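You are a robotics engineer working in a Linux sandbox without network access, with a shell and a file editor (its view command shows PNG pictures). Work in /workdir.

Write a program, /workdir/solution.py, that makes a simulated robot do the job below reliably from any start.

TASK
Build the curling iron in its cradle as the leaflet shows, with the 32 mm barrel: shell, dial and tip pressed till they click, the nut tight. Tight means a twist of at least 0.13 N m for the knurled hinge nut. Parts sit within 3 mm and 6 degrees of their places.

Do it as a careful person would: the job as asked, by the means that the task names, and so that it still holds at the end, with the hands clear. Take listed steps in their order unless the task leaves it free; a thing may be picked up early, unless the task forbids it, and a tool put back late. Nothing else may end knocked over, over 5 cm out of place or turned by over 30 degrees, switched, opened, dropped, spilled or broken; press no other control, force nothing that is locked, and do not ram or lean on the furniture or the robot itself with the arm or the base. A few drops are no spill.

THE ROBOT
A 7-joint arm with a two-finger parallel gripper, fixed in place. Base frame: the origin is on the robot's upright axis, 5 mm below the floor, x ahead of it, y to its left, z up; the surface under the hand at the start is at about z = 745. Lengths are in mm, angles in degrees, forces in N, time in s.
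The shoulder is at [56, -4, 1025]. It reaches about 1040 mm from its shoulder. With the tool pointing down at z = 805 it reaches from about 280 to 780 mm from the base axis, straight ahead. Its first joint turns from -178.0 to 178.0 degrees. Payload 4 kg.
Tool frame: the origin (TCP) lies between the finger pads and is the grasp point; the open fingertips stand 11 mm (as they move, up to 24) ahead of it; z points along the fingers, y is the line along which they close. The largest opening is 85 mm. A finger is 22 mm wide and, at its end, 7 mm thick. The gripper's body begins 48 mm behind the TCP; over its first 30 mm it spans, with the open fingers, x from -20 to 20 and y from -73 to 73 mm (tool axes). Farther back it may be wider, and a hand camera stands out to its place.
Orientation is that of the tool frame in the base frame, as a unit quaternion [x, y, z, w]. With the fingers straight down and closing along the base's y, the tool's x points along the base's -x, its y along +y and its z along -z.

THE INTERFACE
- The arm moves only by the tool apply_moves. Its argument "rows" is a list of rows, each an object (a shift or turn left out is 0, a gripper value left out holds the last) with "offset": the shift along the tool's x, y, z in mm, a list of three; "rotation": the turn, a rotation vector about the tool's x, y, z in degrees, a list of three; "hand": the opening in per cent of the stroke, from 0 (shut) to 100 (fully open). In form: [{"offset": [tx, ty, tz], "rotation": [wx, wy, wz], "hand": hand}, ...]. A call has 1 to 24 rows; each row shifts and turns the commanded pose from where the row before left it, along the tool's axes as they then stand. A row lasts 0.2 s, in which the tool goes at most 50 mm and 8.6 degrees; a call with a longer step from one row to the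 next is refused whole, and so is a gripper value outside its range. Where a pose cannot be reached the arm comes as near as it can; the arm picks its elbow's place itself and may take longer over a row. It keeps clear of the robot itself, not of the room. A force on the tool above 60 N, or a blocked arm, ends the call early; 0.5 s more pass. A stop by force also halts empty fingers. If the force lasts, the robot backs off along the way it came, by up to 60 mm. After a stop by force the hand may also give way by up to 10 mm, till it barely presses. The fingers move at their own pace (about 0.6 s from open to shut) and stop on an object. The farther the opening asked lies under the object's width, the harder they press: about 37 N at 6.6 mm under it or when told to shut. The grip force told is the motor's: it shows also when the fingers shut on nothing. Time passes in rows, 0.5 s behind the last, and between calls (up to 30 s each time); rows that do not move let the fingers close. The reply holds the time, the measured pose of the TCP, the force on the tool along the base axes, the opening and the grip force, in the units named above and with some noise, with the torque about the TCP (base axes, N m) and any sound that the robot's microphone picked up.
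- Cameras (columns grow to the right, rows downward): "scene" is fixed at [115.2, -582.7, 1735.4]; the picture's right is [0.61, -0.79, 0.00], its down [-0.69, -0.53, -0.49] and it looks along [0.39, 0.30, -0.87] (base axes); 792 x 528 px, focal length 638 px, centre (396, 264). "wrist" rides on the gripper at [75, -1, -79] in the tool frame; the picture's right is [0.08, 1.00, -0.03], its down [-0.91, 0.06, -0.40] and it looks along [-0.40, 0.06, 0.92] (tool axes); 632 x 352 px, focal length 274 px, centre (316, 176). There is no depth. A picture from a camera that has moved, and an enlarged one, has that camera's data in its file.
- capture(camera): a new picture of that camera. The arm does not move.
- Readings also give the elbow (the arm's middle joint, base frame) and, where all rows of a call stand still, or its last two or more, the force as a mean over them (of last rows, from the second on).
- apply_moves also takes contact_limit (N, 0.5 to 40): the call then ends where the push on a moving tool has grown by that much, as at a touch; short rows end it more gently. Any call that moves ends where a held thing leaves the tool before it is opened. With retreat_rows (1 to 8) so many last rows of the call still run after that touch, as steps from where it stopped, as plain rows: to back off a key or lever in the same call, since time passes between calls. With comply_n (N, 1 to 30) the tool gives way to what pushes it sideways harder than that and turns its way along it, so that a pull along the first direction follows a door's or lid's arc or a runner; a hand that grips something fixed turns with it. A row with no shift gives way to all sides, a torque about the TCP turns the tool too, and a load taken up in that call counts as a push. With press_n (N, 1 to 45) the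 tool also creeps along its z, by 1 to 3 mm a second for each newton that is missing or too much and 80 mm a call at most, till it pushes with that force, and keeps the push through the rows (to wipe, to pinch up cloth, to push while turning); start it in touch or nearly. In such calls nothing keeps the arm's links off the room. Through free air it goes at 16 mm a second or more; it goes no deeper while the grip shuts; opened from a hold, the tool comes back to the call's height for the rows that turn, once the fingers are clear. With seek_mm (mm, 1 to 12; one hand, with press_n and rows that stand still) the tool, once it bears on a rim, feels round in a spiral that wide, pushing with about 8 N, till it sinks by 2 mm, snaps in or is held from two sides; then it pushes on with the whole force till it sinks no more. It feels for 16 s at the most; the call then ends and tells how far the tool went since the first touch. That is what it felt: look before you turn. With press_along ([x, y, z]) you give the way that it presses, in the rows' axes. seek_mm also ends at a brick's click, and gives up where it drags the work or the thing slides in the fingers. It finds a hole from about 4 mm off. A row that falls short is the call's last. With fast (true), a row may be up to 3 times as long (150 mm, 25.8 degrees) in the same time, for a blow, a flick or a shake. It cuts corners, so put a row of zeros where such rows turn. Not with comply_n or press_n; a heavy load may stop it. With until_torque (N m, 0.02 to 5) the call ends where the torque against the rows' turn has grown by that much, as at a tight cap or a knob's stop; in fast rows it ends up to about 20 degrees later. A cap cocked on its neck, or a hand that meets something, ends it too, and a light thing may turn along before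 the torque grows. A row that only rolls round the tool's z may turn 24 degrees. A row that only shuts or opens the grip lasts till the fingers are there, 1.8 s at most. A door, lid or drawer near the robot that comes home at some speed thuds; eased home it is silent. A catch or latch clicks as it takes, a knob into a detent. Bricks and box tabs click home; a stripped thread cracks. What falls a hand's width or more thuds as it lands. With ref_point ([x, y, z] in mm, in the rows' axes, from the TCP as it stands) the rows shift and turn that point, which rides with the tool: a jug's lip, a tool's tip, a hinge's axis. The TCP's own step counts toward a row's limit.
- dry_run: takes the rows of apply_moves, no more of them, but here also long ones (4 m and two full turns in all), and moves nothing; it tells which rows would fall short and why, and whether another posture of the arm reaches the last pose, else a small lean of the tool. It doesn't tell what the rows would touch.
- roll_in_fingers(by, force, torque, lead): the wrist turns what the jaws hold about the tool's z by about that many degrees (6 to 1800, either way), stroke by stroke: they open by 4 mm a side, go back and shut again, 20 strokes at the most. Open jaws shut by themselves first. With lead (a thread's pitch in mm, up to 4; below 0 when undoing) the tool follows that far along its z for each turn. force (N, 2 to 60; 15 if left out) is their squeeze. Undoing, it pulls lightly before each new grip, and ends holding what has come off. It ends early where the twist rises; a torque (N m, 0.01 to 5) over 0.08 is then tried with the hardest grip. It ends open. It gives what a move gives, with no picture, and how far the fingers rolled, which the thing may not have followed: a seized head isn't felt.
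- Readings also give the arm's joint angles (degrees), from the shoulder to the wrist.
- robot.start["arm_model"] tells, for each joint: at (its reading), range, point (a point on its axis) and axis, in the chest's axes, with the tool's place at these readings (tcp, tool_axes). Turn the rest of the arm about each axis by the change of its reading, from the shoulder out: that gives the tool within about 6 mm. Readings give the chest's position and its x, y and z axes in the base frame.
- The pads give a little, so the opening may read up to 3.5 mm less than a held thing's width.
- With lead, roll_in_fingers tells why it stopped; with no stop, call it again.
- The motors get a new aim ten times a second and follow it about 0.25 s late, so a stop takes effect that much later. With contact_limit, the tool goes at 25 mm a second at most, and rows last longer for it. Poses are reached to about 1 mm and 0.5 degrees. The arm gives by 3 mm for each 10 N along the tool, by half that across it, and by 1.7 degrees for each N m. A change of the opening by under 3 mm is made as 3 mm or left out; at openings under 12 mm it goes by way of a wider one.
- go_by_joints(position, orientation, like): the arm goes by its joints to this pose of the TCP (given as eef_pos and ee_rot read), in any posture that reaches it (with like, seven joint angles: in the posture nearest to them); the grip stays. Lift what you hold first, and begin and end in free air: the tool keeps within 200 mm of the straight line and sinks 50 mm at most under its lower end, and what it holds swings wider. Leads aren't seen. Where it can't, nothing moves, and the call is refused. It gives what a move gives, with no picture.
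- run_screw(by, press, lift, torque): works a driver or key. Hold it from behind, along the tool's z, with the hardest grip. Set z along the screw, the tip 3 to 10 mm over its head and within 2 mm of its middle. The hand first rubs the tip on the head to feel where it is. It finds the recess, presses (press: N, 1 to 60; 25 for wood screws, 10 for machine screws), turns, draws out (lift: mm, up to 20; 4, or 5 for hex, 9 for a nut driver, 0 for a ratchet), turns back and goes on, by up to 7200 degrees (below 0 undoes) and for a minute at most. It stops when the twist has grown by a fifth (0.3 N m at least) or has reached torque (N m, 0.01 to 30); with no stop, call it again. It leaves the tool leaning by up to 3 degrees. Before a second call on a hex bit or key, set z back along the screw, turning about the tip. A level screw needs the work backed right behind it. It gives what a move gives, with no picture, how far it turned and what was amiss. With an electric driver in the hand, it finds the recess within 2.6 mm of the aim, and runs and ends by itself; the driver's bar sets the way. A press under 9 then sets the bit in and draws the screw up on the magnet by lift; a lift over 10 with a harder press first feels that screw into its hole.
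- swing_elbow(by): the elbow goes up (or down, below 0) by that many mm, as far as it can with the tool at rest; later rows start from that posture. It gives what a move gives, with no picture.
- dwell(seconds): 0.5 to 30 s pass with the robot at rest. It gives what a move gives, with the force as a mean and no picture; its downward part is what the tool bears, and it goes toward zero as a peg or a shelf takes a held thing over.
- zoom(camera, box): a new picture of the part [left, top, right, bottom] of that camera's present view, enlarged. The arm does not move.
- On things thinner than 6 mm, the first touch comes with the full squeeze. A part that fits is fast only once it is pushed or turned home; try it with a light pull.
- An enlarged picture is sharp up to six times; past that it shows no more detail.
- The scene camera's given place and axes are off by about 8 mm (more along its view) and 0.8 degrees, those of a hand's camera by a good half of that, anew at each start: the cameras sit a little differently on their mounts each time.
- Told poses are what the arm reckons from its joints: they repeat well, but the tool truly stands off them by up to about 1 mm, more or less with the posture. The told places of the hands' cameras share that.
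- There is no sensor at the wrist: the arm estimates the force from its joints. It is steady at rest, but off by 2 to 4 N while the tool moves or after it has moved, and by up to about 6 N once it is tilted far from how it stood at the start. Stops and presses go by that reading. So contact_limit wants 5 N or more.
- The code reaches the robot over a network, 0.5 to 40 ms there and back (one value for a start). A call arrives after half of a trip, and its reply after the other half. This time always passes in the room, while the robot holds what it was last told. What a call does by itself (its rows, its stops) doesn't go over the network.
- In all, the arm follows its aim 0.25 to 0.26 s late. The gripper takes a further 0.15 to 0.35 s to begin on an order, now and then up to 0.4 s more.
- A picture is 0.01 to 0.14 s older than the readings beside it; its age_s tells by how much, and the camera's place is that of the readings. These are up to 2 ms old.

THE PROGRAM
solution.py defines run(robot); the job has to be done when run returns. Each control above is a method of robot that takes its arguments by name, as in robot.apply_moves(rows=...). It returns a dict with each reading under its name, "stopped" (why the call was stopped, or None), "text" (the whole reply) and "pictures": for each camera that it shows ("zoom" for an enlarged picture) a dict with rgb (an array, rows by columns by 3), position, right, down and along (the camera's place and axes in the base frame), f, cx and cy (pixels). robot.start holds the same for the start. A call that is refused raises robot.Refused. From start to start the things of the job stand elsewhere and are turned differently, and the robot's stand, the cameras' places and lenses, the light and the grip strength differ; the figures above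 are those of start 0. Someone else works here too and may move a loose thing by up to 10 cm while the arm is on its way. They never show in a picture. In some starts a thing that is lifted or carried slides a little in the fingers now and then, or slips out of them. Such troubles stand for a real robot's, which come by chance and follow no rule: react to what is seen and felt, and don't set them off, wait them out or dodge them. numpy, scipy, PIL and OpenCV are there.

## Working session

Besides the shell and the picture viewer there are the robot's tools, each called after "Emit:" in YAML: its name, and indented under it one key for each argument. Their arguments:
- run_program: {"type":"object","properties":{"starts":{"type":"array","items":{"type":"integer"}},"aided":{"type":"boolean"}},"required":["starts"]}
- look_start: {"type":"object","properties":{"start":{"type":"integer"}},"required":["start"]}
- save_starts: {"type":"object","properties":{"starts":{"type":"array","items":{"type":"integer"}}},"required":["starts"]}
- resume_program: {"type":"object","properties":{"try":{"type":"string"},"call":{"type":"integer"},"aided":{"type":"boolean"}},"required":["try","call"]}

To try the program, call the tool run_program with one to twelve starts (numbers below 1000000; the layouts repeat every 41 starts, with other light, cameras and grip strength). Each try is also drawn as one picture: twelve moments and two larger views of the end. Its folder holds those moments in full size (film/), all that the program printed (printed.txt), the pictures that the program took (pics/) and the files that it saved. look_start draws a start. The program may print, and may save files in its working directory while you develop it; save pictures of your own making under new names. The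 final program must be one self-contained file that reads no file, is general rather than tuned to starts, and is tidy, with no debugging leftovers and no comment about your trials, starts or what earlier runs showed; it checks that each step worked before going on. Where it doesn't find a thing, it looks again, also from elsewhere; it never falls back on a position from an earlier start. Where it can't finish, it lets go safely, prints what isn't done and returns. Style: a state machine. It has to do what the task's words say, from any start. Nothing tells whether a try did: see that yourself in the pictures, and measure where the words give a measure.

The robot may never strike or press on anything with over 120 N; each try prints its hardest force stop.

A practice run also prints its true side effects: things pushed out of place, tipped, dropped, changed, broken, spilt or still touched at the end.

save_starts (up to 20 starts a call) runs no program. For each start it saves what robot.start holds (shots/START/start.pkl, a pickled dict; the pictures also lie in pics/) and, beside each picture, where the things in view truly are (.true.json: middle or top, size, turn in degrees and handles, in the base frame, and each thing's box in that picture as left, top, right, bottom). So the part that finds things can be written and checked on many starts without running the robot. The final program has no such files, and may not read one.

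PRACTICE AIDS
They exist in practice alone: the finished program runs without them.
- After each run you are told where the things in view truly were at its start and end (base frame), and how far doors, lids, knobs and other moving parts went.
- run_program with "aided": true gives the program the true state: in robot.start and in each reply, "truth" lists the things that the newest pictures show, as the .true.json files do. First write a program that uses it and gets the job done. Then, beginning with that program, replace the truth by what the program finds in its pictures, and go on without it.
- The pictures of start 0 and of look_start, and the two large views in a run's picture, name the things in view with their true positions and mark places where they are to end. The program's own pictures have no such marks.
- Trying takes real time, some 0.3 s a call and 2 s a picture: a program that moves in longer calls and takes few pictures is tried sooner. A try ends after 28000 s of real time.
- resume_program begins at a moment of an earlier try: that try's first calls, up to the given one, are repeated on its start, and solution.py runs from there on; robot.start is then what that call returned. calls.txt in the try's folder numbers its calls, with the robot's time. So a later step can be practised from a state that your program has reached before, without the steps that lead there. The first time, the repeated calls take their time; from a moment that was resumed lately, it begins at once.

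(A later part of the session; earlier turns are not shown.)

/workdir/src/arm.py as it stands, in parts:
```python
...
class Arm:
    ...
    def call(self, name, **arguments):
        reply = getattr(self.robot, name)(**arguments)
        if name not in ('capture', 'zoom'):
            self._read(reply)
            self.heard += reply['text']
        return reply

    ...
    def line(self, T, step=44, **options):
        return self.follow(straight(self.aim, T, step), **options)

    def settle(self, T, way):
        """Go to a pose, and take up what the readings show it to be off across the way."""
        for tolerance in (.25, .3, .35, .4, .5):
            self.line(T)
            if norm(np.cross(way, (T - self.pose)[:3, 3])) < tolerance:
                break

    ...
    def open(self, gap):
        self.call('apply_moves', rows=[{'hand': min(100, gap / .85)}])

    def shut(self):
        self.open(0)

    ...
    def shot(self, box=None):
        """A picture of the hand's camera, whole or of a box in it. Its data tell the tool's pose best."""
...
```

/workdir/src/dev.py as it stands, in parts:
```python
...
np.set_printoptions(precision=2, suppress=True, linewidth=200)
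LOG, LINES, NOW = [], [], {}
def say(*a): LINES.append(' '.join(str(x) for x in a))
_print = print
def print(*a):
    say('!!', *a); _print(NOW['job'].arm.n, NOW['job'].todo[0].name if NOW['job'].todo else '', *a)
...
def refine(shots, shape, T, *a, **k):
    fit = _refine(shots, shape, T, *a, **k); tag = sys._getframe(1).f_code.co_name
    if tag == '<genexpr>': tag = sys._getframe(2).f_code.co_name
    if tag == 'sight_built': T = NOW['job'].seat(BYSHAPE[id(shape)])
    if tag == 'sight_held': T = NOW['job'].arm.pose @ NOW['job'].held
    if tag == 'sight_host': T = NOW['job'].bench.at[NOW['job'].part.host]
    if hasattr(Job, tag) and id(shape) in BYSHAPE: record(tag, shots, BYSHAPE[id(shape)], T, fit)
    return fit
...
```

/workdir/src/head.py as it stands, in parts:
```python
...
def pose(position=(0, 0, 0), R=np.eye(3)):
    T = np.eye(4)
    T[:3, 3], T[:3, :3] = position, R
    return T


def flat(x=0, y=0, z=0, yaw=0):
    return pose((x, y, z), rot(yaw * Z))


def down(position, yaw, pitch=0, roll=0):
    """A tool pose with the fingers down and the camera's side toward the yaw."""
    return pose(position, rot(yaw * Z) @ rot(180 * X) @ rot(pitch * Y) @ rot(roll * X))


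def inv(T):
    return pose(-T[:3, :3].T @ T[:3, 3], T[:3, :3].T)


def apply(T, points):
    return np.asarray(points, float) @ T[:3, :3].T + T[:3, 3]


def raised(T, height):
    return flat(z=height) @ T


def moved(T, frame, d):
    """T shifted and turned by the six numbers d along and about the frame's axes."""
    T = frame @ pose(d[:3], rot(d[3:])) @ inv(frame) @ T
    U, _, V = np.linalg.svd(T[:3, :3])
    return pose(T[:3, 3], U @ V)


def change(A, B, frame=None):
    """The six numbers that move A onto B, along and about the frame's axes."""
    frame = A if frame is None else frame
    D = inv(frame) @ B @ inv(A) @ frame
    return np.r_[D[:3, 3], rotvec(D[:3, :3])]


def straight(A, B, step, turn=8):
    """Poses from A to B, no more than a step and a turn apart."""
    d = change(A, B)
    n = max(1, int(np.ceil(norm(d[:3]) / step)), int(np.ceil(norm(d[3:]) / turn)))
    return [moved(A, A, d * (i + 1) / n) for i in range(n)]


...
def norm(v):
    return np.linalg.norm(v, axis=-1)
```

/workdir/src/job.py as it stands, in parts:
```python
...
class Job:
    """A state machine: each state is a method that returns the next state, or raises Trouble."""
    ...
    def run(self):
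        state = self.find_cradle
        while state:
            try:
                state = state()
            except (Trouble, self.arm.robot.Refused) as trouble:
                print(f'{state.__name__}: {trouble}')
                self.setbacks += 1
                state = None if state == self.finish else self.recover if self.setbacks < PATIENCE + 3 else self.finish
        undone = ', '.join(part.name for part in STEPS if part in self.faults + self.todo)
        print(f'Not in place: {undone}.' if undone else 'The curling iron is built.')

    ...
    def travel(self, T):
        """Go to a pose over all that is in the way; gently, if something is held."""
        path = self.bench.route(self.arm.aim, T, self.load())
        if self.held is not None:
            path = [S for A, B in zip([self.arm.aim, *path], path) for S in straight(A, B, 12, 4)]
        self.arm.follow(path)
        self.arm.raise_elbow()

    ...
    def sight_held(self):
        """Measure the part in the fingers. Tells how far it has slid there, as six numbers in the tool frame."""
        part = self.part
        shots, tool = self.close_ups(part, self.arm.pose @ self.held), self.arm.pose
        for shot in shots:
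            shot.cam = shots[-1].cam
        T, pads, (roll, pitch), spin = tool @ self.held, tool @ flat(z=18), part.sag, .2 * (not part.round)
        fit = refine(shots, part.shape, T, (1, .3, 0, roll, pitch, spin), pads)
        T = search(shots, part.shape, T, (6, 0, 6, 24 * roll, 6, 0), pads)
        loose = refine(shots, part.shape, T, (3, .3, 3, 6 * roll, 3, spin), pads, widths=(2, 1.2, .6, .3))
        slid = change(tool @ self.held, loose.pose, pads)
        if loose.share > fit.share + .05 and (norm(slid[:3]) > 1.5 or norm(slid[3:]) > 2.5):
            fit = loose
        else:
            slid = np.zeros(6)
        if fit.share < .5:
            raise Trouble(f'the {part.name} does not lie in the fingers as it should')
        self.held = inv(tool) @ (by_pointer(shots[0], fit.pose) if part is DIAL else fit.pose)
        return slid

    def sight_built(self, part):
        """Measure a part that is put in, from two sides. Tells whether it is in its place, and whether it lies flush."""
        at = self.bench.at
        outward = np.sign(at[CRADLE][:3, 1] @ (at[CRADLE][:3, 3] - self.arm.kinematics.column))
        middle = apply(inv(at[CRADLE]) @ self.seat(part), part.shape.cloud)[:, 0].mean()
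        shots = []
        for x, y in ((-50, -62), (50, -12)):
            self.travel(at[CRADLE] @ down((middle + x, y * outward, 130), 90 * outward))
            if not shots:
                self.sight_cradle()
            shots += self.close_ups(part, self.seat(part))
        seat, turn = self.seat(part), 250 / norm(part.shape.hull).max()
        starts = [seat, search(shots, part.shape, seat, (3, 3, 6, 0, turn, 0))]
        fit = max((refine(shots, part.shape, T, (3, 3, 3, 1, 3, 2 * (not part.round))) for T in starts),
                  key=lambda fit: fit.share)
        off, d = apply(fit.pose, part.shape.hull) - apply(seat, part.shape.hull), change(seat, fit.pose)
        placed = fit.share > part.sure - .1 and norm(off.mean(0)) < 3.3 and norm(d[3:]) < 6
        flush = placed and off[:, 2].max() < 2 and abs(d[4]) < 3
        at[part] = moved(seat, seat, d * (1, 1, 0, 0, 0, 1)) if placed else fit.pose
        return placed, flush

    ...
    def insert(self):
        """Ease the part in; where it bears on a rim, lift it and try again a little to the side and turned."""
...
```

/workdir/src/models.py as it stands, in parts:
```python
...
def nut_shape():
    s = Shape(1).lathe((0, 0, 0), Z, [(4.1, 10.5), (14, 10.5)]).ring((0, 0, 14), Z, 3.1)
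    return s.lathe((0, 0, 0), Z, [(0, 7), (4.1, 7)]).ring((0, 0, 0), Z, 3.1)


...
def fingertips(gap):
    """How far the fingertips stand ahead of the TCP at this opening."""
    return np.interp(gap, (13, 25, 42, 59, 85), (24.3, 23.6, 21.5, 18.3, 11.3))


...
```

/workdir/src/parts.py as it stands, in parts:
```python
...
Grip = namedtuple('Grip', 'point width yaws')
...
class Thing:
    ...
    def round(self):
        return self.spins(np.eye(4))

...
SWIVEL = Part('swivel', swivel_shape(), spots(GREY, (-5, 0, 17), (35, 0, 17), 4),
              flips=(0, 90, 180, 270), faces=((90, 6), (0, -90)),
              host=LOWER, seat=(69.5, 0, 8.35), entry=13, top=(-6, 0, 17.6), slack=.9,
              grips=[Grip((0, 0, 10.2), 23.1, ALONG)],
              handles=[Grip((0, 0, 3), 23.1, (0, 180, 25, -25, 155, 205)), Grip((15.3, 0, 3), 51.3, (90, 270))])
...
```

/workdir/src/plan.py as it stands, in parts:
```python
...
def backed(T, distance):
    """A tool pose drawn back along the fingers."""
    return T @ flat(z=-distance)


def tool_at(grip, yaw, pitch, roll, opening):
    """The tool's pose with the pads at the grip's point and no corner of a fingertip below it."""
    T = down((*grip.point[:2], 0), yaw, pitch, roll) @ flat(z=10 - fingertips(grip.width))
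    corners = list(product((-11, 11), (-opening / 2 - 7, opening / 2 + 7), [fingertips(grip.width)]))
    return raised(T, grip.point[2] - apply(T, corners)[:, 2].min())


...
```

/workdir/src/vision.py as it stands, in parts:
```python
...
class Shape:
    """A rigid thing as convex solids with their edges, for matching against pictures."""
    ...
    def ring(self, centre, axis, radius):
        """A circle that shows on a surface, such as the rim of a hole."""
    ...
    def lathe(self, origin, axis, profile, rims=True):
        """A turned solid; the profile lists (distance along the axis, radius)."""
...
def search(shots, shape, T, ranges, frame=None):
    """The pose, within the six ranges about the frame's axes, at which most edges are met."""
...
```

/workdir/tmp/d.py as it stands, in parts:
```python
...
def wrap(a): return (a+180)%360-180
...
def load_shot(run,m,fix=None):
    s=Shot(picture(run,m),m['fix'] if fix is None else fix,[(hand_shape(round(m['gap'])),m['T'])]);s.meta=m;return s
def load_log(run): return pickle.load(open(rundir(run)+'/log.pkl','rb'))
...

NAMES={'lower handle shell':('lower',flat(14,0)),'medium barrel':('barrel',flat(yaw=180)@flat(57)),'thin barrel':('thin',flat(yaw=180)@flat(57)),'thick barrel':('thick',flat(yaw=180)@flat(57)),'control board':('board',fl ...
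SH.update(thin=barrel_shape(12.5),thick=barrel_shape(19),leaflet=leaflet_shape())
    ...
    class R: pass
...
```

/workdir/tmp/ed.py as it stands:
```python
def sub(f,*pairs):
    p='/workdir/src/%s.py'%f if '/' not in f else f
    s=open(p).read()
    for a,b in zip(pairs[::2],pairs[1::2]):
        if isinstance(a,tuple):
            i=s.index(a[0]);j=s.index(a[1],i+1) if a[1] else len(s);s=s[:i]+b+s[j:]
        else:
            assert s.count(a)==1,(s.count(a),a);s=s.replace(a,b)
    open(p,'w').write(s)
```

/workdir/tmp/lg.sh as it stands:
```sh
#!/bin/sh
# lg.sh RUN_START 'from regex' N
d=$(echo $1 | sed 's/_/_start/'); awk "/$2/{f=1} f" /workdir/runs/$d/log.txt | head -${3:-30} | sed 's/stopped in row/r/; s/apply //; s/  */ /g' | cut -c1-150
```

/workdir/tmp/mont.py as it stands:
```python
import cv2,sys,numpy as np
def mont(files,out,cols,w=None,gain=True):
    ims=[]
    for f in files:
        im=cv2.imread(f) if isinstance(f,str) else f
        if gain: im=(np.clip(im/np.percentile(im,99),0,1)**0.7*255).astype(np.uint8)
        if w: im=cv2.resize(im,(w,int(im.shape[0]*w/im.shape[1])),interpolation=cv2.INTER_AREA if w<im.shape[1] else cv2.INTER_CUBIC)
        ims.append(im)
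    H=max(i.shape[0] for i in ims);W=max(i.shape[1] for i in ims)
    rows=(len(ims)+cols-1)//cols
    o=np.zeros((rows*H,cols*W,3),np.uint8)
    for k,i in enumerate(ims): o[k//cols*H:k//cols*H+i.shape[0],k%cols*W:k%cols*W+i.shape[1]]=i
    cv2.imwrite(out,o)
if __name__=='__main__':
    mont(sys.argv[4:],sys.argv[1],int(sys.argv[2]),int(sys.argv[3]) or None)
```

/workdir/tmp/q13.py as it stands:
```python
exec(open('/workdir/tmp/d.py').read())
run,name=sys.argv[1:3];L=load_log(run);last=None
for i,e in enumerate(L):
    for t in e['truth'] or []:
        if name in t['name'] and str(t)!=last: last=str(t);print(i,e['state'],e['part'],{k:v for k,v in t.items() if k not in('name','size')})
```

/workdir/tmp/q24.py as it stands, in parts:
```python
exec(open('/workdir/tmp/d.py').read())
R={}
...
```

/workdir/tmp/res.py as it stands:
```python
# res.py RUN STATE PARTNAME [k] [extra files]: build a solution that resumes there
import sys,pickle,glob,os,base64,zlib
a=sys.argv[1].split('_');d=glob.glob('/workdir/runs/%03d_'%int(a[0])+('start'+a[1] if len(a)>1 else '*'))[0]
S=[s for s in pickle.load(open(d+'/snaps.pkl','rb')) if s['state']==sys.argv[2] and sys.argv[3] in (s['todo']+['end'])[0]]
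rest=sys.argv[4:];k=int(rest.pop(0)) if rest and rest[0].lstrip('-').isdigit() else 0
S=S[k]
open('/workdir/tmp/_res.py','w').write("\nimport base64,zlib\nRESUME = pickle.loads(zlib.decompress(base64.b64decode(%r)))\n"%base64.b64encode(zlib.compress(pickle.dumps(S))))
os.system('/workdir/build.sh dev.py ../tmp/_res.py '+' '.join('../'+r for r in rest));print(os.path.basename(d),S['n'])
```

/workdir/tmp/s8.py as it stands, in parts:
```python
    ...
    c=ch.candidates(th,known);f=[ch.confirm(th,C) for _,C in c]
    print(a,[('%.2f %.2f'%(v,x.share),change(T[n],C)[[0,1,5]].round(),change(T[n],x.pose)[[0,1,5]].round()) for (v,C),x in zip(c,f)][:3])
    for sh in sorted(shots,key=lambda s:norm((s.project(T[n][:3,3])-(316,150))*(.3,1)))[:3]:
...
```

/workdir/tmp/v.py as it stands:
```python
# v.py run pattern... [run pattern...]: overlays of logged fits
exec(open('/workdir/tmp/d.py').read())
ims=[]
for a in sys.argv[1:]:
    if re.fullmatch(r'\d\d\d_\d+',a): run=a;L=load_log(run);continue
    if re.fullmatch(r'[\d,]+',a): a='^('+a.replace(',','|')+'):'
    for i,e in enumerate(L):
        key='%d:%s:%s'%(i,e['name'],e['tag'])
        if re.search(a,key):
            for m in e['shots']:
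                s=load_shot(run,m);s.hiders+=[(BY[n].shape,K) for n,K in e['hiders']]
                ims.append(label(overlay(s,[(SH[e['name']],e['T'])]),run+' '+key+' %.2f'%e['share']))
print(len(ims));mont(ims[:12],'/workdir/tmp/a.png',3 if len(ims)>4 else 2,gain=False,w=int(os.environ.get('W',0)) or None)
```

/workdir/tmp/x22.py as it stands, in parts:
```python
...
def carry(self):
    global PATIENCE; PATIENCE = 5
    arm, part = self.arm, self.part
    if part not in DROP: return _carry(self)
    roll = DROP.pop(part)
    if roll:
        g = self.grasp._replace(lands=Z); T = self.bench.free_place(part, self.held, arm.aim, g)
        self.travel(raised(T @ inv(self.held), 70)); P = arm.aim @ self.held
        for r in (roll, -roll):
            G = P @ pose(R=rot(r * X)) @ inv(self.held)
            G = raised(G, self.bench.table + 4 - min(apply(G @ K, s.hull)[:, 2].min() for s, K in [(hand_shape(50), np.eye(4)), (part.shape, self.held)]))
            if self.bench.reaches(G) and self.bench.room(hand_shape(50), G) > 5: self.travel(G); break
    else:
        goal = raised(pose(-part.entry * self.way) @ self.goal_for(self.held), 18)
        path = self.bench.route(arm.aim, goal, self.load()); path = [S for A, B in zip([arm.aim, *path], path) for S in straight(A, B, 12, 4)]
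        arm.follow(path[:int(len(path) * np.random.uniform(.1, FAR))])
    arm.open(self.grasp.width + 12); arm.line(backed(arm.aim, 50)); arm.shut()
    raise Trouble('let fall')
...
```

```bash
cd /workdir && tmp/lg.sh 045_23 'TAKE nut' 26 | grep -E "held|TAKE"; tmp/lg.sh 044_101 'TAKE nut' 26 | grep -E "held|TAKE"; python3 tmp/q13.py 045_23 'knurled hinge nut' | tail -6 | cut -c1-150; I=$(grep 'sight_held nut' runs/045_start23/log.txt | awk 'NR%2==0{printf "%s,", substr($1,2)}' | sed 's/,$//'); J=$(grep 'sight_held nut' runs/044_start101/log.txt | head -4 | awk 'NR%2==0{printf "%s,", substr($1,2)}' | sed 's/,$//'); W=420 python3 tmp/v.py 045_23 $I 044_101 $J
```

```text
548 t673 cpu47 TAKE nut polar [379. -70. 768. 70. 0. -0.] final True opening 36 width 21.5
 #115 sight_held nut 1 0.96 [-0.37 -0.02 -0. -0. 0. 0. ]
 #116 sight_held nut 1 0.99 [ 0.66 -0.1 -1.61 -0. -2.33 -0. ]
 #117 sight_held nut 1 0.93 [-0.04 0. -0. -0. -0. -0. ]
 #118 sight_held nut 1 0.99 [ 1.97 0.02 -2.04 0. 1.89 -0. ]
573 t708 cpu48 TAKE nut polar [570. -38. 768. 94. 0. -0.] final True opening 36 width 21.5
 #121 sight_held nut 1 0.97 [-0.34 -0.03 -0. -0. 0. 0. ]
 #122 sight_held nut 1 0.99 [ 1.58 -0.03 -1.91 0. 2.09 -0. ]
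 #123 sight_held nut 1 0.94 [-0.03 -0.01 -0. -0. 0. 0. ]
 #124 sight_held nut 1 1.00 [ 2.11 -0.02 -2.19 0. 2.05 -0. ]
546 t693 cpu62 TAKE nut polar [616. -73. 765. 103. 0. -0.] final True opening 36 width 21.5
 #112 sight_held nut 1 0.98 [-0.55 -0.32 -0. -0. 0. 0. ]
 #113 sight_held nut 1 0.99 [ 0.92 -0.35 -1.48 -0. 1.49 -0. ]
 #114 sight_held nut 1 0.94 [-0.04 -0.02 -0. 0. 0. 0. ]
 #115 sight_held nut 1 1.00 [ 2.24 -0.02 -2.41 -0. 1.88 0. ]
570 t726 cpu63 TAKE nut polar [572. -50. 765. 72. 0. -0.] final True opening 36 width 21.5
 #118 sight_held nut 1 0.98 [-0.86 -0.31 -0. -0. 0. 0. ]
 #119 sight_held nut 1 0.99 [ 0.4 -0.36 -1.28 -0. 1.18 -0. ]
 #120 sight_held nut 1 0.95 [-0.03 -0. -0. 0. -0. 0. ]
 #121 sight_held nut 1 1.00 [ 1.82 -0.11 -1.95 0. 1.5 -0. ]
0 find_cradle lower shell {'centre': [188.0, -357.0, 747.0], 'yaw': -35.0, 'tilt': 0, 'foot_top_z': [740.0, 754.0]}
115 take nut {'centre': [188.0, -356.0, 772.0], 'yaw': -35.0, 'tilt': 0, 'foot_top_z': [765.0, 779.0]}
117 carry nut {'centre': [446.0, -286.0, 835.0], 'yaw': 23.0, 'tilt': 0, 'foot_top_z': [828.0, 842.0]}
119 approach nut {'centre': [508.0, -353.0, 747.0], 'yaw': 22.0, 'tilt': 0, 'foot_top_z': [740.0, 754.0]}
121 take nut {'centre': [508.0, -353.0, 772.0], 'yaw': 22.0, 'tilt': 0, 'foot_top_z': [765.0, 779.0]}
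123 carry nut {'centre': [446.0, -286.0, 834.0], 'yaw': 23.0, 'tilt': 0, 'foot_top_z': [827.0, 842.0]}
6
```

View /workdir/tmp/a.png

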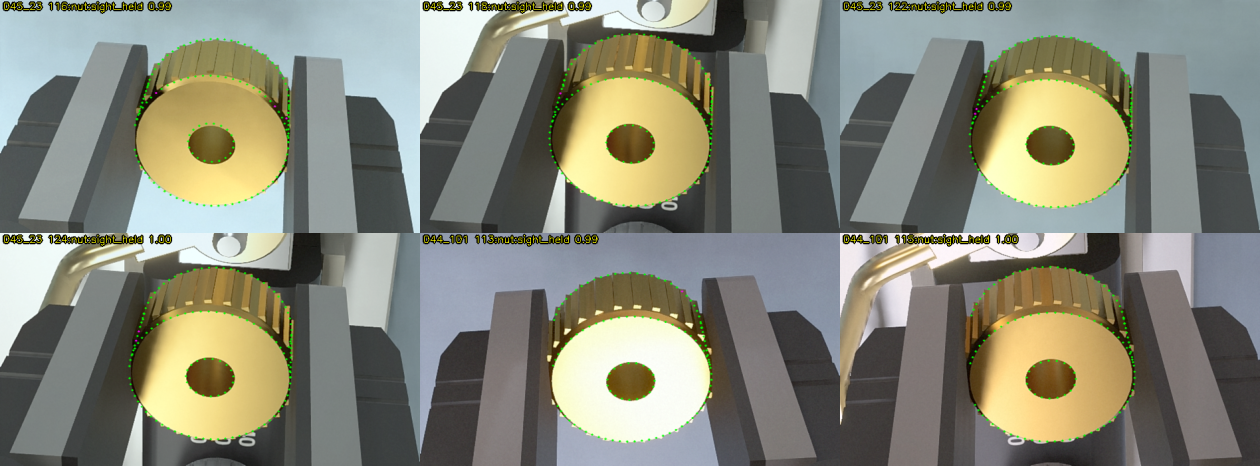

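```bash
cd /workdir && cat > tmp/q25.py <<'E'
exec(open('/workdir/tmp/d.py').read())
D=[]
for d in sorted(glob.glob('runs/04[45]_*')):
    run=os.path.basename(d).replace('_start','_');L=[e for e in load_log(run) if e['tag']=='sight_held' and e['name']=='nut']
    for e in L[:4:2]: D.append(([load_shot(run,m) for m in e['shots']],e['T0'],e['shots'][0]['T']))
    if L: size=[t.get('size') for t in L[0]['truth'] if 'nut' in t['name']]
print(size,len(D))
for rt,rb,h,rh in ((10.5,10.5,4.1,3.1),(10.7,10.7,4.1,3.1),(10.7,11.2,4.1,3.1),(10.5,11.2,4.1,3.1),(10.7,11.2,4.6,3.1),(10.9,11.2,4.1,3.1),(10.7,11.5,4.6,3.2)):
    s=Shape(1).lathe((0,0,0),Z,[(h,rb),(14,rt)]).ring((0,0,14),Z,rh).lathe((0,0,0),Z,[(0,7),(h,7)]);R=[]
    for shots,T,tool in D:
        pads=tool@flat(z=18);f=refine(shots,s,T,(1,.3,0,0,0,0),pads);g=refine(shots,s,search(shots,s,T,(6,0,6,0,6,0),pads),(3,.3,3,0,3,0),pads,widths=(2,1.2,.6,.3))
        R.append(np.r_[f.share,g.share,change(T,f.pose,pads)[0],change(T,g.pose,pads)[[0,2,4]]])
    print(rt,rb,h,rh,np.mean(R,0),np.std(R,0),'%.2f'%np.min(R,0)[0])
E
python3 tmp/q25.py; python3 - <<'E'
exec(open('/workdir/tmp/d.py').read())
for d in sorted(glob.glob('/workdir/runs/0[34][45]_*')):
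    run=os.path.basename(d).replace('_start','_');L=[e for e in load_log(run) if e['tag']=='sight_held']
    for a,b in zip(L[::2],L[1::2]):
        pads=a['shots'][0]['T']@flat(z=18)
        if b['share']>a['share']+.04 and a['state']!='lay': print(run,a['name'][:6],'%.2f %.2f'%(a['share'],b['share']),change(a['T0'],b['T'],pads)[[0,2,3,4]].round(1),end=' | ')
E
```

```text
[[22.0, 22.0, 14.0]] 30
10.5 10.5 4.1 3.1 [ 0.97  0.99 -0.16  1.29 -1.7   0.93] [0.02 0.01 0.47 0.62 0.75 1.78] 0.91
10.7 10.7 4.1 3.1 [ 0.98  0.99 -0.18  0.29 -0.49  1.43] [0.02 0.02 0.48 0.61 0.78 1.7 ] 0.89
10.7 11.2 4.1 3.1 [ 0.98  0.99 -0.38 -1.57  1.61 -0.44] [0.03 0.01 0.45 0.51 0.71 1.42] 0.89
10.5 11.2 4.1 3.1 [ 0.99  1.   -0.32 -0.95  0.76 -1.44] [0.02 0.01 0.45 0.45 0.63 1.39] 0.93
10.7 11.2 4.6 3.1 [ 1.    0.99 -0.28 -0.7   0.65  0.35] [0.01 0.01 0.46 0.64 0.82 1.76] 0.96
10.9 11.2 4.1 3.1 [ 0.89  0.99 -0.4  -1.91  2.1   0.57] [0.06 0.02 0.43 0.7  0.88 1.83] 0.77
10.7 11.5 4.6 3.2 [ 0.98  0.99 -0.39 -1.81  1.9  -0.66] [0.03 0.02 0.45 0.52 0.66 1.43] 0.87
034_11 board 0.82 0.96 [-0.   2.7 -0.   3.2] | 034_11 upper  0.85 0.97 [0.2 5.5 0.  0.4] | 034_15 swivel 0.88 0.97 [-0.8 -0.3 -0.  -1.5] | 034_17 lower  0.94 0.99 [0.2 1.5 0.  1.1] | 034_17 dial 0.95 0.99 [-0.8  0.7 -0.   3.4] | 034_17 clamp 0.86 0.91 [-0.5  1.5 -1.5  0.1] | 034_17 tip 0.68 0.95 [ 0.2 -0.6  0.   4.3] | 034_18 swivel 0.89 0.96 [-0.8  0.7 -0.  -1.9] | 034_18 upper  0.83 0.97 [-0.1  1.6 -0.  -0.4] | 034_18 dial 0.94 0.98 [-0.8  0.8  0.   3.6] | 034_6 swivel 0.90 0.97 [-0.3  0.2  0.   1.1] | 034_8 swivel 0.81 0.86 [-1.   0.6 -0.  -2.6] | 034_8 button 0.91 0.97 [-2.4  2.1  0.   4.3] | 034_8 upper  0.52 0.78 [0.  2.4 0.  0.1] | 034_8 upper  0.55 0.77 [0.2 3.  0.  0.5] | 035_43 swivel 0.89 0.97 [-0.7  0.9  0.  -1.2] | 035_43 dial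 0.93 0.98 [-1.   1.2  0.   3.5] | 035_44 swivel 0.92 0.97 [-0.3 -0.2  0.  -1.8] | 035_44 button 0.92 0.97 [-1.8  0.9 -0.   3.5] | 035_44 upper  0.92 0.99 [ 0.1 -1.2  0.   0.1] | 035_49 swivel 0.82 0.95 [-0.7 -0.2  0.  -2.3] | 035_49 swivel 0.88 0.93 [ 0.3 -1.   0.  -1.3] | 035_50 board 0.84 0.96 [0.  2.  0.  1.4] | 035_50 swivel 0.83 0.92 [-0.1  0.   0.  -2.4] | 035_53 swivel 0.91 1.00 [-1.2  0.4  0.   1.5] | 035_53 upper  0.58 0.97 [0.1 3.7 0.  0.4] | 035_56 swivel 0.91 0.96 [ 0.3  0.4  0.  -1.9] | 035_56 swivel 0.82 0.94 [ 0.3  0.4  0.  -3.6] | 035_56 upper  0.92 0.97 [ 0.3 -0.7 -0.   0.6] | 044_101 button 0.92 0.97 [-2.5  1.7 -0.   5.8] | 044_101 nut 0.94 1.00 [ 1.9 -2.4 -0.   1.9] | 044_101 nut 0.95 1.00 [ 1.6 -2.   0.   1.5] | 044_82 upper  0.76 0.95 [ 0.1  2.  -0.   0. ] | 044_83 clamp 0.87 0.92 [-0.3  0.6 -2.  -0.4] | 044_87 clamp 0.77 0.92 [0.7 0.  5.2 0.6] | 044_91 swivel 0.90 0.97 [-0.6 -0.2  0.  -2.3] | 044_91 button 0.91 0.96 [ 0.9 -2.4  0.  -2.2] | 044_91 upper  0.93 1.00 [-0.7 -1.  -0.  -0. ] | 044_91 upper  0.94 0.99 [ 0.2 -0.9  0.   0.1] | 044_91 tip 0.93 0.98 [-0.4 -1.3  0.  -0.7] | 044_91 tip 0.89 0.96 [ 0.7 -1.2  0.  -0.7] | 044_92 button 0.92 0.99 [-1.5  0.5  0.   2.6] | 044_92 upper  0.92 0.98 [ 0.2 -1.3  0.  -0.1] | 044_92 nut 0.94 0.99 [ 1.4 -1.7 -0.   1.7] | 044_96 nut 0.94 0.99 [ 1.9 -1.8  0.   2.6] | 045_20 board 0.88 0.98 [-0.2  2.1 -0.   1.9] | 045_20 swivel 0.95 0.99 [-0.8  0.1 -0.  -1.7] | 045_20 upper  0.62 0.95 [-0.   6.9  0.  -0.1] | 045_20 tip 0.85 0.96 [ 0.6 -0.9 -0.   1.7] | 045_21 swivel 0.84 0.93 [-0.2  0.5  0.  -1.1] | 045_21 upper  0.94 0.99 [ 0.  -0.5  0.  -0.1] | 045_21 dial 0.94 0.99 [-0.9  1.  -0.  -1.3] | 045_23 swivel 0.94 0.98 [-0.4  0.1 -0.  -1.9] | 045_23 nut 0.93 0.99 [ 1.6 -2.1  0.   1.9] | 045_23 nut 0.94 1.00 [ 1.7 -2.2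  0.   2. ] | 045_24 swivel 0.93 0.98 [-0.9  0.7  0.  -1.8] | 045_25 button 0.94 0.98 [-1.8  1.4  0.   4. ] | 045_25 tip 0.94 0.99 [ 0.2 -2.1 -0.  -0.7] | 
```

```bash
cd /workdir && cat > tmp/e12.py <<'E'
import sys; sys.path.insert(0,'/workdir/tmp')
from ed import sub
sub('models','[(4.1, 10.5), (14, 10.5)]','[(4.6, 11), (14, 10.65)]','[(0, 7), (4.1, 7)]','[(0, 7), (4.6, 7)]')
sub('job','loose.share > fit.share + .05','loose.share > fit.share + .08','straight(A, B, 12, 4)','straight(A, B, 22, 8)')
E
python3 tmp/e12.py; cat > tmp/q26.py <<'E'
exec(open('/workdir/tmp/d.py').read())
# final true poses relative to the lower shell
N=['medium barrel','control board','cord swivel','power button','upper handle shell','heat dial','iron clamp','knurled hinge nut','cool tip'];R={n:[] for n in N};runs=[]
for d in sorted(glob.glob('runs/'+sys.argv[1])):
    if 'is built' not in open(d+'/printed.txt').read(): continue
    run=os.path.basename(d).replace('_start','_');tr={}
    for e in load_log(run):
        for t in e['truth'] or []: tr[t['name']]=t
    lo=tr['lower handle shell'];F=inv(flat(*lo['centre'],lo['yaw']));runs.append(run)
    for n in N: t=tr[n];R[n].append([*apply(F,t['centre']),wrap(t['yaw']-lo['yaw']),t['tilt']])
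for n in N:
    A=np.array(R[n]);m=np.median(A,0);dev=A-m;k=norm(dev[:,:3]).argmax()
    print(n[-6:],m[:3].round(1),'max dev',abs(dev[:,:3]).max(0).round(1),runs[k],'yaw',(A[:,3].min(),A[:,3].max()) if n.split()[-1] in('board','swivel','shell','dial','clamp') else '','tilt',''.join('%d'%abs(x-90*(m[4]>45)) for x in A[:,4]))
E
python3 tmp/q26.py '0[34][45]_*' | sed 's/np.float64//g'
```

```text
barrel [-143.9    0.1   -7. ] max dev [1.  1.7 1. ] 045_24 yaw  tilt 0000000000000000000000000000
 board [13.4  0.6  1. ] max dev [1.  0.8 1. ] 034_18 yaw ((-1.0), (0.0)) tilt 0000000000000000000000000000
swivel [99.1  0.6 -8. ] max dev [1.3 1.9 1. ] 034_18 yaw ((-1.0), (1.0)) tilt 0500034333430112444422322633
button [43.9  1.1  5. ] max dev [1.5 0.9 1. ] 034_6 yaw  tilt 0000000000010000000300000010
 shell [14.1  0.1  1. ] max dev [1.1 0.9 1. ] 035_56 yaw ((-1.0), (0.0)) tilt 0000000000000000000000000000
t dial [-15.9   0.7  17. ] max dev [1.2 0.9 0. ] 044_83 yaw ((-1.0), (1.0)) tilt 0000000000000000000000000000
 clamp [-66.4 -16.6   2. ] max dev [1.  1.6 0. ] 045_25 yaw ((-1.0), (0.0)) tilt 0001111110111011111121100011
ge nut [-88.    0.1  21. ] max dev [0.9 1.5 1. ] 034_11 yaw  tilt 0000000000000000000000000000
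ol tip [-243.8   -0.2   -7. ] max dev [2.  3.1 1. ] 034_11 yaw  tilt 0000000001000000000002000000
```

```bash
cd /workdir && cat > tmp/q27.py <<'E'
exec(open('/workdir/tmp/d.py').read())
for d in sorted(glob.glob('runs/'+sys.argv[1])):
    run=os.path.basename(d).replace('_start','_');out=[];last=None;on=False
    for i,e in enumerate(load_log(run)):
        on=on or (e['part']=='swivel' and e['state']=='carry')
        for t in e['truth'] or []:
            if t['name']=='cord swivel' and on and t['tilt']!=last: last=t['tilt'];out.append('%s.%s:%d'%(e['part'][:3],e['state'][:4],last))
    fits=[change(e['T0'],e['T'])[2:5].round(1) for e in load_log(run) if e['tag']=='sight_built' and e['name']=='swivel'][::2]
    print(run,*out,'|',*fits)
E
python3 tmp/q27.py '04[45]_*' | sed 's/  */ /g; s/\[ /[/g'
```

```text
044_101 swi.carr:1 swi.chec:2 upp.chec:0 nut.chec:1 | [0.3 0.6 2.5] [0.3 0.5 2.9] [-1. -0. 0.3]
044_82 swi.carr:1 swi.chec:4 swi.chec:0 nut.chec:2 | [0.4 -0.9 4.4] [0. -0.1 0.8] [0. -0.2 0.7] [-0.8 -0. 0.9]
044_83 swi.carr:0 nut.chec:4 | [0. -0.7 1. ] [0.4 0.4 0.9] [0.4 0.4 0.9] [-0.3 -0. 3. ]
044_87 swi.carr:0 cla.chec:2 nut.chec:4 | [-0.2 0.6 1.1] [-0.7 1.1 0.8] [-0.1 -0. 4.2]
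044_89 swi.carr:1 swi.chec:9 swi.chec:0 | [1.5 -0.2 8.5] [-0.1 -0.5 0.3] [-0.1 -0.2 0.3] [0.1 -0.4 -0. ]
044_91 swi.carr:1 swi.chec:0 but.chec:4 upp.insp:0 upp.chec:3 nut.chec:4 | [0. 0.1 0.7] [1.2 -0.1 5.1] [0.5 0.2 0.9] [0.3 -0. 3.1]
044_92 swi.carr:0 upp.chec:3 nut.chec:4 | [-0.2 0.6 0.9] [0.2 0.4 0.7] [0.6 -0. 4.7]
044_96 swi.carr:1 swi.chec:0 but.chec:3 upp.insp:0 nut.chec:2 | [-0. 0.9 1.2] [0.1 -0.9 3.6] [-0. -0.3 0.3] [-0.2 -0. 2.9]
045_20 swi.carr:1 swi.chec:12 swi.chec:0 upp.chec:5 dia.chec:4 nut.chec:2 | [2.1 0.5 11.1] [0.4 0.1 0.6] [-0.2 0.3 -0.2] [-0. 0.3 0.5] [-0.5 0. 1.2]
045_21 swi.carr:0 swi.chec:5 swi.chec:0 upp.chec:2 nut.chec:3 | [0.7 0.7 5.4] [0. 0.4 -0.1] [-0.1 0.6 0.2] [0.5 -0. 2.4]
045_22 swi.carr:1 upp.chec:0 nut.chec:2 | [0.3 -0.2 2.2] [0.4 -0.1 2.3] [0.4 -0.8 2.5] [-0.3 0. 1.1]
045_23 swi.carr:1 swi.chec:10 swi.chec:0 upp.chec:5 | [1.7 0.1 10.2] [0.5 -0.6 0.5] [0.3 -0.6 0.7]
045_24 swi.carr:1 swi.chec:11 swi.chec:0 but.chec:11 upp.insp:0 upp.chec:5 nut.chec:2 | [1.8 0.1 11.5] [-0. -1.1 0.5] [2.2 0.1 11.3] [0. -0.7 0.5] [-0.5 -0.3 0.4] [-1. -0. 0.8]
045_25 swi.carr:1 swi.chec:6 swi.chec:0 nut.chec:5 tip.carr:6 | [1.2 0.5 6.5] [-0.6 -0.2 0.6] [-0. -0.4 0.1] [-0.9 -0. 4. ]
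045_26 swi.carr:0 but.chec:12 upp.insp:0 upp.chec:5 nut.chec:4 tip.carr:3 | [-0.3 -0.4 0.9] [2.1 0.1 12.3] [-0.2 -0.3 0.8] [0.9 0. 2.5]
045_27 swi.carr:1 swi.chec:0 upp.chec:2 nut.chec:3 | [-0.4 2.5 0.5] [-0.3 1.2 0. ] [-0.6 -0. 2.4]
```

```bash
cd /workdir && cat > tmp/x23.py <<'E'

def tt(self, tag):
    self.arm.shot(); t = [t for t in self.arm.truth if t['name'] == 'cord swivel']
    _print(tag, *[(x['tilt'], x['foot_top_z']) for x in t], end='; ')
def turn(self, by):
    arm, seat = self.arm, self.seat(SWIVEL)
    grip = seat @ tool_at(Grip((34, 0, 2), 17, ()), 180, 0, 0, 27)
    arm.open(27); self.travel(backed(grip, 30)); arm.settle(grip, Z); arm.shut(); tt(self, 'held')
    arm.line(moved(arm.aim, seat @ pose((10.3, 0, 0)), (0, 0, 0, 0, by, 0)), step=1); tt(self, 'turned %g' % by)
    arm.open(27); tt(self, 'open'); arm.line(backed(grip, 40), step=9); arm.call('dwell', seconds=20); tt(self, 'later'); _print()
    return [t for t in arm.truth if t['name'] == 'cord swivel'][0]['tilt']
def inspect(self):
    self.sight_built(SWIVEL)
    for k in range(3): tt(self, 'start'); self.arm.call('dwell', seconds=20)
    a = turn(self, -5)
    for extra in (0, 2, 4, -1):
        a = turn(self, 6 - a); a = turn(self, -a - extra)
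Job.inspect = inspect
E
python3 tmp/res.py 045_25 inspect end 0 tmp/x23.py
```

```text
045_start25 713
```

Emit:
resume_program:
  try: "045_start25"
  call: 713
  aided: true

```text
start 25: the program ran to its end; ended at 1073 s after 3 calls; force stops 0; side effects: none; picture: runs/046_start25/film.png
truly, at the start (base frame, mm): lower handle shell middle [364.0, -721.0, 758.0], turned -23.0 degrees; medium barrel middle [658.0, -112.0, 750.0], turned 57.0 degrees; control board middle [145.0, -421.0, 752.0], turned 65.0 degrees; cord swivel middle [522.0, -2.0, 742.0], turned -84.0 degrees; power button middle [103.0, -574.0, 743.0], turned 30.0 degrees; iron clamp middle [344.0, -216.0, 747.0], turned -102.0 degrees; upper handle shell middle [233.0, -610.0, 742.0], turned -122.0 degrees; heat dial middle [93.0, -725.0, 741.0], turned -52.0 degrees; knurled hinge nut middle [620.0, 55.0, 741.0], turned 73.0 degrees; cool tip middle [649.0, 100.0, 749.0], turned -176.0 degrees; leaflet middle [626.0, -493.0, 866.0], turned -136.0 degrees
truly, at the end (base frame, mm): lower handle shell middle [435.0, -415.0, 775.0], turned -133.0 degrees; medium barrel middle [532.0, -309.0, 768.0], turned -145.0 degrees; cord swivel middle [368.0, -488.0, 767.0], turned -133.0 degrees; power button middle [406.0, -448.0, 780.0], turned 77.0 degrees; iron clamp middle [467.0, -354.0, 777.0], turned -133.0 degrees; upper handle shell middle [425.0, -425.0, 776.0], turned -133.0 degrees; heat dial middle [446.0, -404.0, 792.0], turned -132.0 degrees; knurled hinge nut middle [494.0, -350.0, 796.0], turned 121.0 degrees; cool tip middle [599.0, -235.0, 768.0], turned -10.0 degrees; leaflet middle [626.0, -493.0, 866.0], turned -136.0 degrees
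716  83, in sight_built
    self.sight_cradle()
    ~~~~~~~~~~~~~~~~~^^
  File "solution.py", line 1340, in sight_cradle
    fit = refine(self.behind([self.arm.shot()], CRADLE), CRADLE.shape, at[CRADLE], (.7, .7, .5, 0, 0, .1))
  File "solution.py", line 1798, in refine
    if hasattr(Job, tag) and id(shape) in BYSHAPE: record(tag, shots, BYSHAPE[id(shape)], T, fit)
                                                   ~~~~~~^^^^^^^^^^^^^^^^^^^^^^^^^^^^^^^^^^^^^^^^
  File "solution.py", line 1786, in record
    LOG.append(dict(tag=tag, shots=[s.meta for s in shots], name=thing.name, T=fit.pose, T0=T, share=fit.share, part=NOW['job'].todo[0].name if NOW['job'].todo else '', state=NOW['state'],
                                                                                                                                                                               ~~~^^^^^^^^^
KeyError: 'state'

cpu 1
```

```bash
cd /workdir && sed -i "s/^LOG, LINES, NOW = \[\], \[\], {}/LOG, LINES, NOW = [], [], {'state': ''}/" src/dev.py && python3 tmp/res.py 045_25 inspect end 0 tmp/x23.py
```

```text
045_start25 713
```

Emit:
resume_program:
  try: "045_start25"
  call: 713
  aided: true

```text
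start 25: the program ran to its end; ended at 1455 s after 184 calls; force stops 0; side effects: none; picture: runs/047_start25/film.png
truly, at the start (base frame, mm): lower handle shell middle [364.0, -721.0, 758.0], turned -23.0 degrees; medium barrel middle [658.0, -112.0, 750.0], turned 57.0 degrees; control board middle [145.0, -421.0, 752.0], turned 65.0 degrees; cord swivel middle [522.0, -2.0, 742.0], turned -84.0 degrees; power button middle [103.0, -574.0, 743.0], turned 30.0 degrees; iron clamp middle [344.0, -216.0, 747.0], turned -102.0 degrees; upper handle shell middle [233.0, -610.0, 742.0], turned -122.0 degrees; heat dial middle [93.0, -725.0, 741.0], turned -52.0 degrees; knurled hinge nut middle [620.0, 55.0, 741.0], turned 73.0 degrees; cool tip middle [649.0, 100.0, 749.0], turned -176.0 degrees; leaflet middle [626.0, -493.0, 866.0], turned -136.0 degrees
truly, at the end (base frame, mm): lower handle shell middle [435.0, -414.0, 775.0], turned -132.0 degrees; medium barrel middle [533.0, -308.0, 768.0], turned -146.0 degrees; cord swivel middle [369.0, -487.0, 767.0], turned -132.0 degrees; power button middle [406.0, -447.0, 780.0], turned 78.0 degrees; iron clamp middle [467.0, -354.0, 777.0], turned -133.0 degrees; upper handle shell middle [426.0, -424.0, 776.0], turned -132.0 degrees; heat dial middle [447.0, -402.0, 792.0], turned -132.0 degrees; knurled hinge nut middle [494.0, -349.0, 796.0], turned 121.0 degrees; cool tip middle [600.0, -234.0, 768.0], turned -17.0 degrees; leaflet middle [626.0, -493.0, 866.0], turned -136.0 degrees
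start (6, [756.0, 778.0]); start (6, [756.0, 778.0]); start (6, [756.0, 778.0]); held (5, [756.0, 778.0]); turned -5 (0, [759.0, 776.0]); open (0, [759.0, 776.0]); later (0, [759.0, 776.0]); 
held (0, [759.0, 776.0]); turned 6 (6, [756.0, 778.0]); open (6, [756.0, 778.0]); later (6, [756.0, 778.0]); 
held (6, [756.0, 778.0]); turned -6 (0, [759.0, 777.0]); open (4, [756.0, 778.0]); later (4, [756.0, 778.0]); 
held (4, [757.0, 778.0]); turned 2 (6, [756.0, 779.0]); open (5, [756.0, 778.0]); later (5, [756.0, 778.0]); 
held (4, [756.0, 778.0]); turned -7 (3, [759.0, 779.0]); open (5, [756.0, 778.0]); later (5, [756.0, 778.0]); 
held (5, [756.0, 778.0]); turned 1 (6, [756.0, 779.0]); open (5, [756.0, 778.0]); later (5, [756.0, 778.0]); 
held (5, [757.0, 778.0]); turned -9 (4, [759.0, 780.0]); open (5, [756.0, 778.0]); later (5, [756.0, 778.0]); 
held (5, [756.0, 778.0]); turned 1 (6, [756.0, 778.0]); open (5, [756.0, 778.0]); later (5, [756.0, 778.0]); 
held (5, [756.0, 778.0]); turned -4 (1, [758.0, 777.0]); open (4, [756.0, 778.0]); later (4, [756.0, 778.0]); 
897  The curling iron is built.
cpu 1
```

```bash
cd /workdir && grep "sight_built" runs/047_start25/log.txt; python3 - <<'E'
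s=open('/workdir/tmp/x23.py').read()
s=s[:s.index('def inspect')].replace("tt(self, 'held')","").replace("; tt(self, 'turned %g' % by)","").replace("tt(self, 'open'); ","").replace("seconds=20); tt(self, 'later'); _print()","seconds=1); tt(self,'set')")+'''def lift(self, x, z):
    arm, seat = self.arm, self.seat(SWIVEL)
    under = seat @ down((x, 0, -5), 180, 40) @ flat(-11, 0, -fingertips(0))
    beside = moved(under, seat, (12, 0, 4, 0, 0, 0))
    arm.shut(); self.travel(backed(beside, 30)); arm.line(moved(under, seat, (8, 0, 0, 0, 0, 0)), step=6, contact_limit=6); arm.line(under, step=1.5, contact_limit=6); tt(self, 'under')
    arm.line(raised(under, z), step=1); tt(self, 'up %g %g' % (x, z)); _print(arm.reply['ft_force'], end='')
    arm.line(under, step=.3); tt(self, 'down'); arm.line(moved(under, seat, (5, 0, 0, 0, 0, 0)), step=.3); arm.line(backed(beside, 40), step=6); arm.call('dwell', seconds=20); tt(self, 'later'); _print()
    return [t for t in arm.truth if t['name'] == 'cord swivel'][0]['tilt']
def inspect(self):
    self.sight_built(SWIVEL); a = 6
    for x, z in ((38, 5), (39.5, 5), (36.5, 5), (38, 7)):
        a = turn(self, 6 - a); a = lift(self, x, z)
Job.inspect = inspect
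'''
open('/workdir/tmp/x23.py','w').write(s)
exec(open('/workdir/tmp/d.py').read())
print(down((38,0,-5),180,40).round(2))
E
python3 tmp/res.py 045_25 inspect end 0 tmp/x23.py
```

```text
   #1 sight_built swivel 2 0.95 [ 0.05  0.25 -0.17 -0.01  4.26  0.59]
   #2 sight_built swivel 2 0.97 [0.   0.29 0.1  0.02 5.97 0.29]
[[-0.77  0.   -0.64 38.  ]
 [ 0.    1.    0.    0.  ]
 [ 0.64  0.   -0.77 -5.  ]
 [ 0.    0.    0.    1.  ]]
045_start25 713
```

```bash
cd /workdir && ls && wc -l src/*.py && cat build.sh && cat tmp/x23.py && cat tmp/res.py
```

```text
build.sh
data
old
pics
runs
shots
solution.py
src
src_bak1
src_bak2
src_bak3
src_bak4
start0
tmp
  193 src/arm.py
   92 src/dev.py
  131 src/find.py
   96 src/head.py
  530 src/job.py
  144 src/models.py
  146 src/parts.py
  185 src/plan.py
  324 src/vision.py
 1841 total
#!/bin/sh
cd /workdir/src && cat head.py vision.py models.py find.py parts.py arm.py plan.py job.py "$@" > ../solution.py

def tt(self, tag):
    self.arm.shot(); t = [t for t in self.arm.truth if t['name'] == 'cord swivel']
    _print(tag, *[(x['tilt'], x['foot_top_z']) for x in t], end='; ')
def turn(self, by):
    arm, seat = self.arm, self.seat(SWIVEL)
    grip = seat @ tool_at(Grip((34, 0, 2), 17, ()), 180, 0, 0, 27)
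    arm.open(27); self.travel(backed(grip, 30)); arm.settle(grip, Z); arm.shut(); 
    arm.line(moved(arm.aim, seat @ pose((10.3, 0, 0)), (0, 0, 0, 0, by, 0)), step=1)
    arm.open(27); arm.line(backed(grip, 40), step=9); arm.call('dwell', seconds=1); tt(self,'set')
    return [t for t in arm.truth if t['name'] == 'cord swivel'][0]['tilt']
def lift(self, x, z):
    arm, seat = self.arm, self.seat(SWIVEL)
    under = seat @ down((x, 0, -5), 180, 40) @ flat(-11, 0, -fingertips(0))
    beside = moved(under, seat, (12, 0, 4, 0, 0, 0))
    arm.shut(); self.travel(backed(beside, 30)); arm.line(moved(under, seat, (8, 0, 0, 0, 0, 0)), step=6, contact_limit=6); arm.line(under, step=1.5, contact_limit=6); tt(self, 'under')
    arm.line(raised(under, z), step=1); tt(self, 'up %g %g' % (x, z)); _print(arm.reply['ft_force'], end='')
    arm.line(under, step=.3); tt(self, 'down'); arm.line(moved(under, seat, (5, 0, 0, 0, 0, 0)), step=.3); arm.line(backed(beside, 40), step=6); arm.call('dwell', seconds=20); tt(self, 'later'); _print()
    return [t for t in arm.truth if t['name'] == 'cord swivel'][0]['tilt']
def inspect(self):
    self.sight_built(SWIVEL); a = 6
    for x, z in ((38, 5), (39.5, 5), (36.5, 5), (38, 7)):
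        a = turn(self, 6 - a); a = lift(self, x, z)
Job.inspect = inspect
# res.py RUN STATE PARTNAME [k] [extra files]: build a solution that resumes there
import sys,pickle,glob,os,base64,zlib
a=sys.argv[1].split('_');d=glob.glob('/workdir/runs/%03d_'%int(a[0])+('start'+a[1] if len(a)>1 else '*'))[0]
S=[s for s in pickle.load(open(d+'/snaps.pkl','rb')) if s['state']==sys.argv[2] and sys.argv[3] in (s['todo']+['end'])[0]]
rest=sys.argv[4:];k=int(rest.pop(0)) if rest and rest[0].lstrip('-').isdigit() else 0
S=S[k]
open('/workdir/tmp/_res.py','w').write("\nimport base64,zlib\nRESUME = pickle.loads(zlib.decompress(base64.b64decode(%r)))\n"%base64.b64encode(zlib.compress(pickle.dumps(S))))
os.system('/workdir/build.sh dev.py ../tmp/_res.py '+' '.join('../'+r for r in rest));print(os.path.basename(d),S['n'])
```

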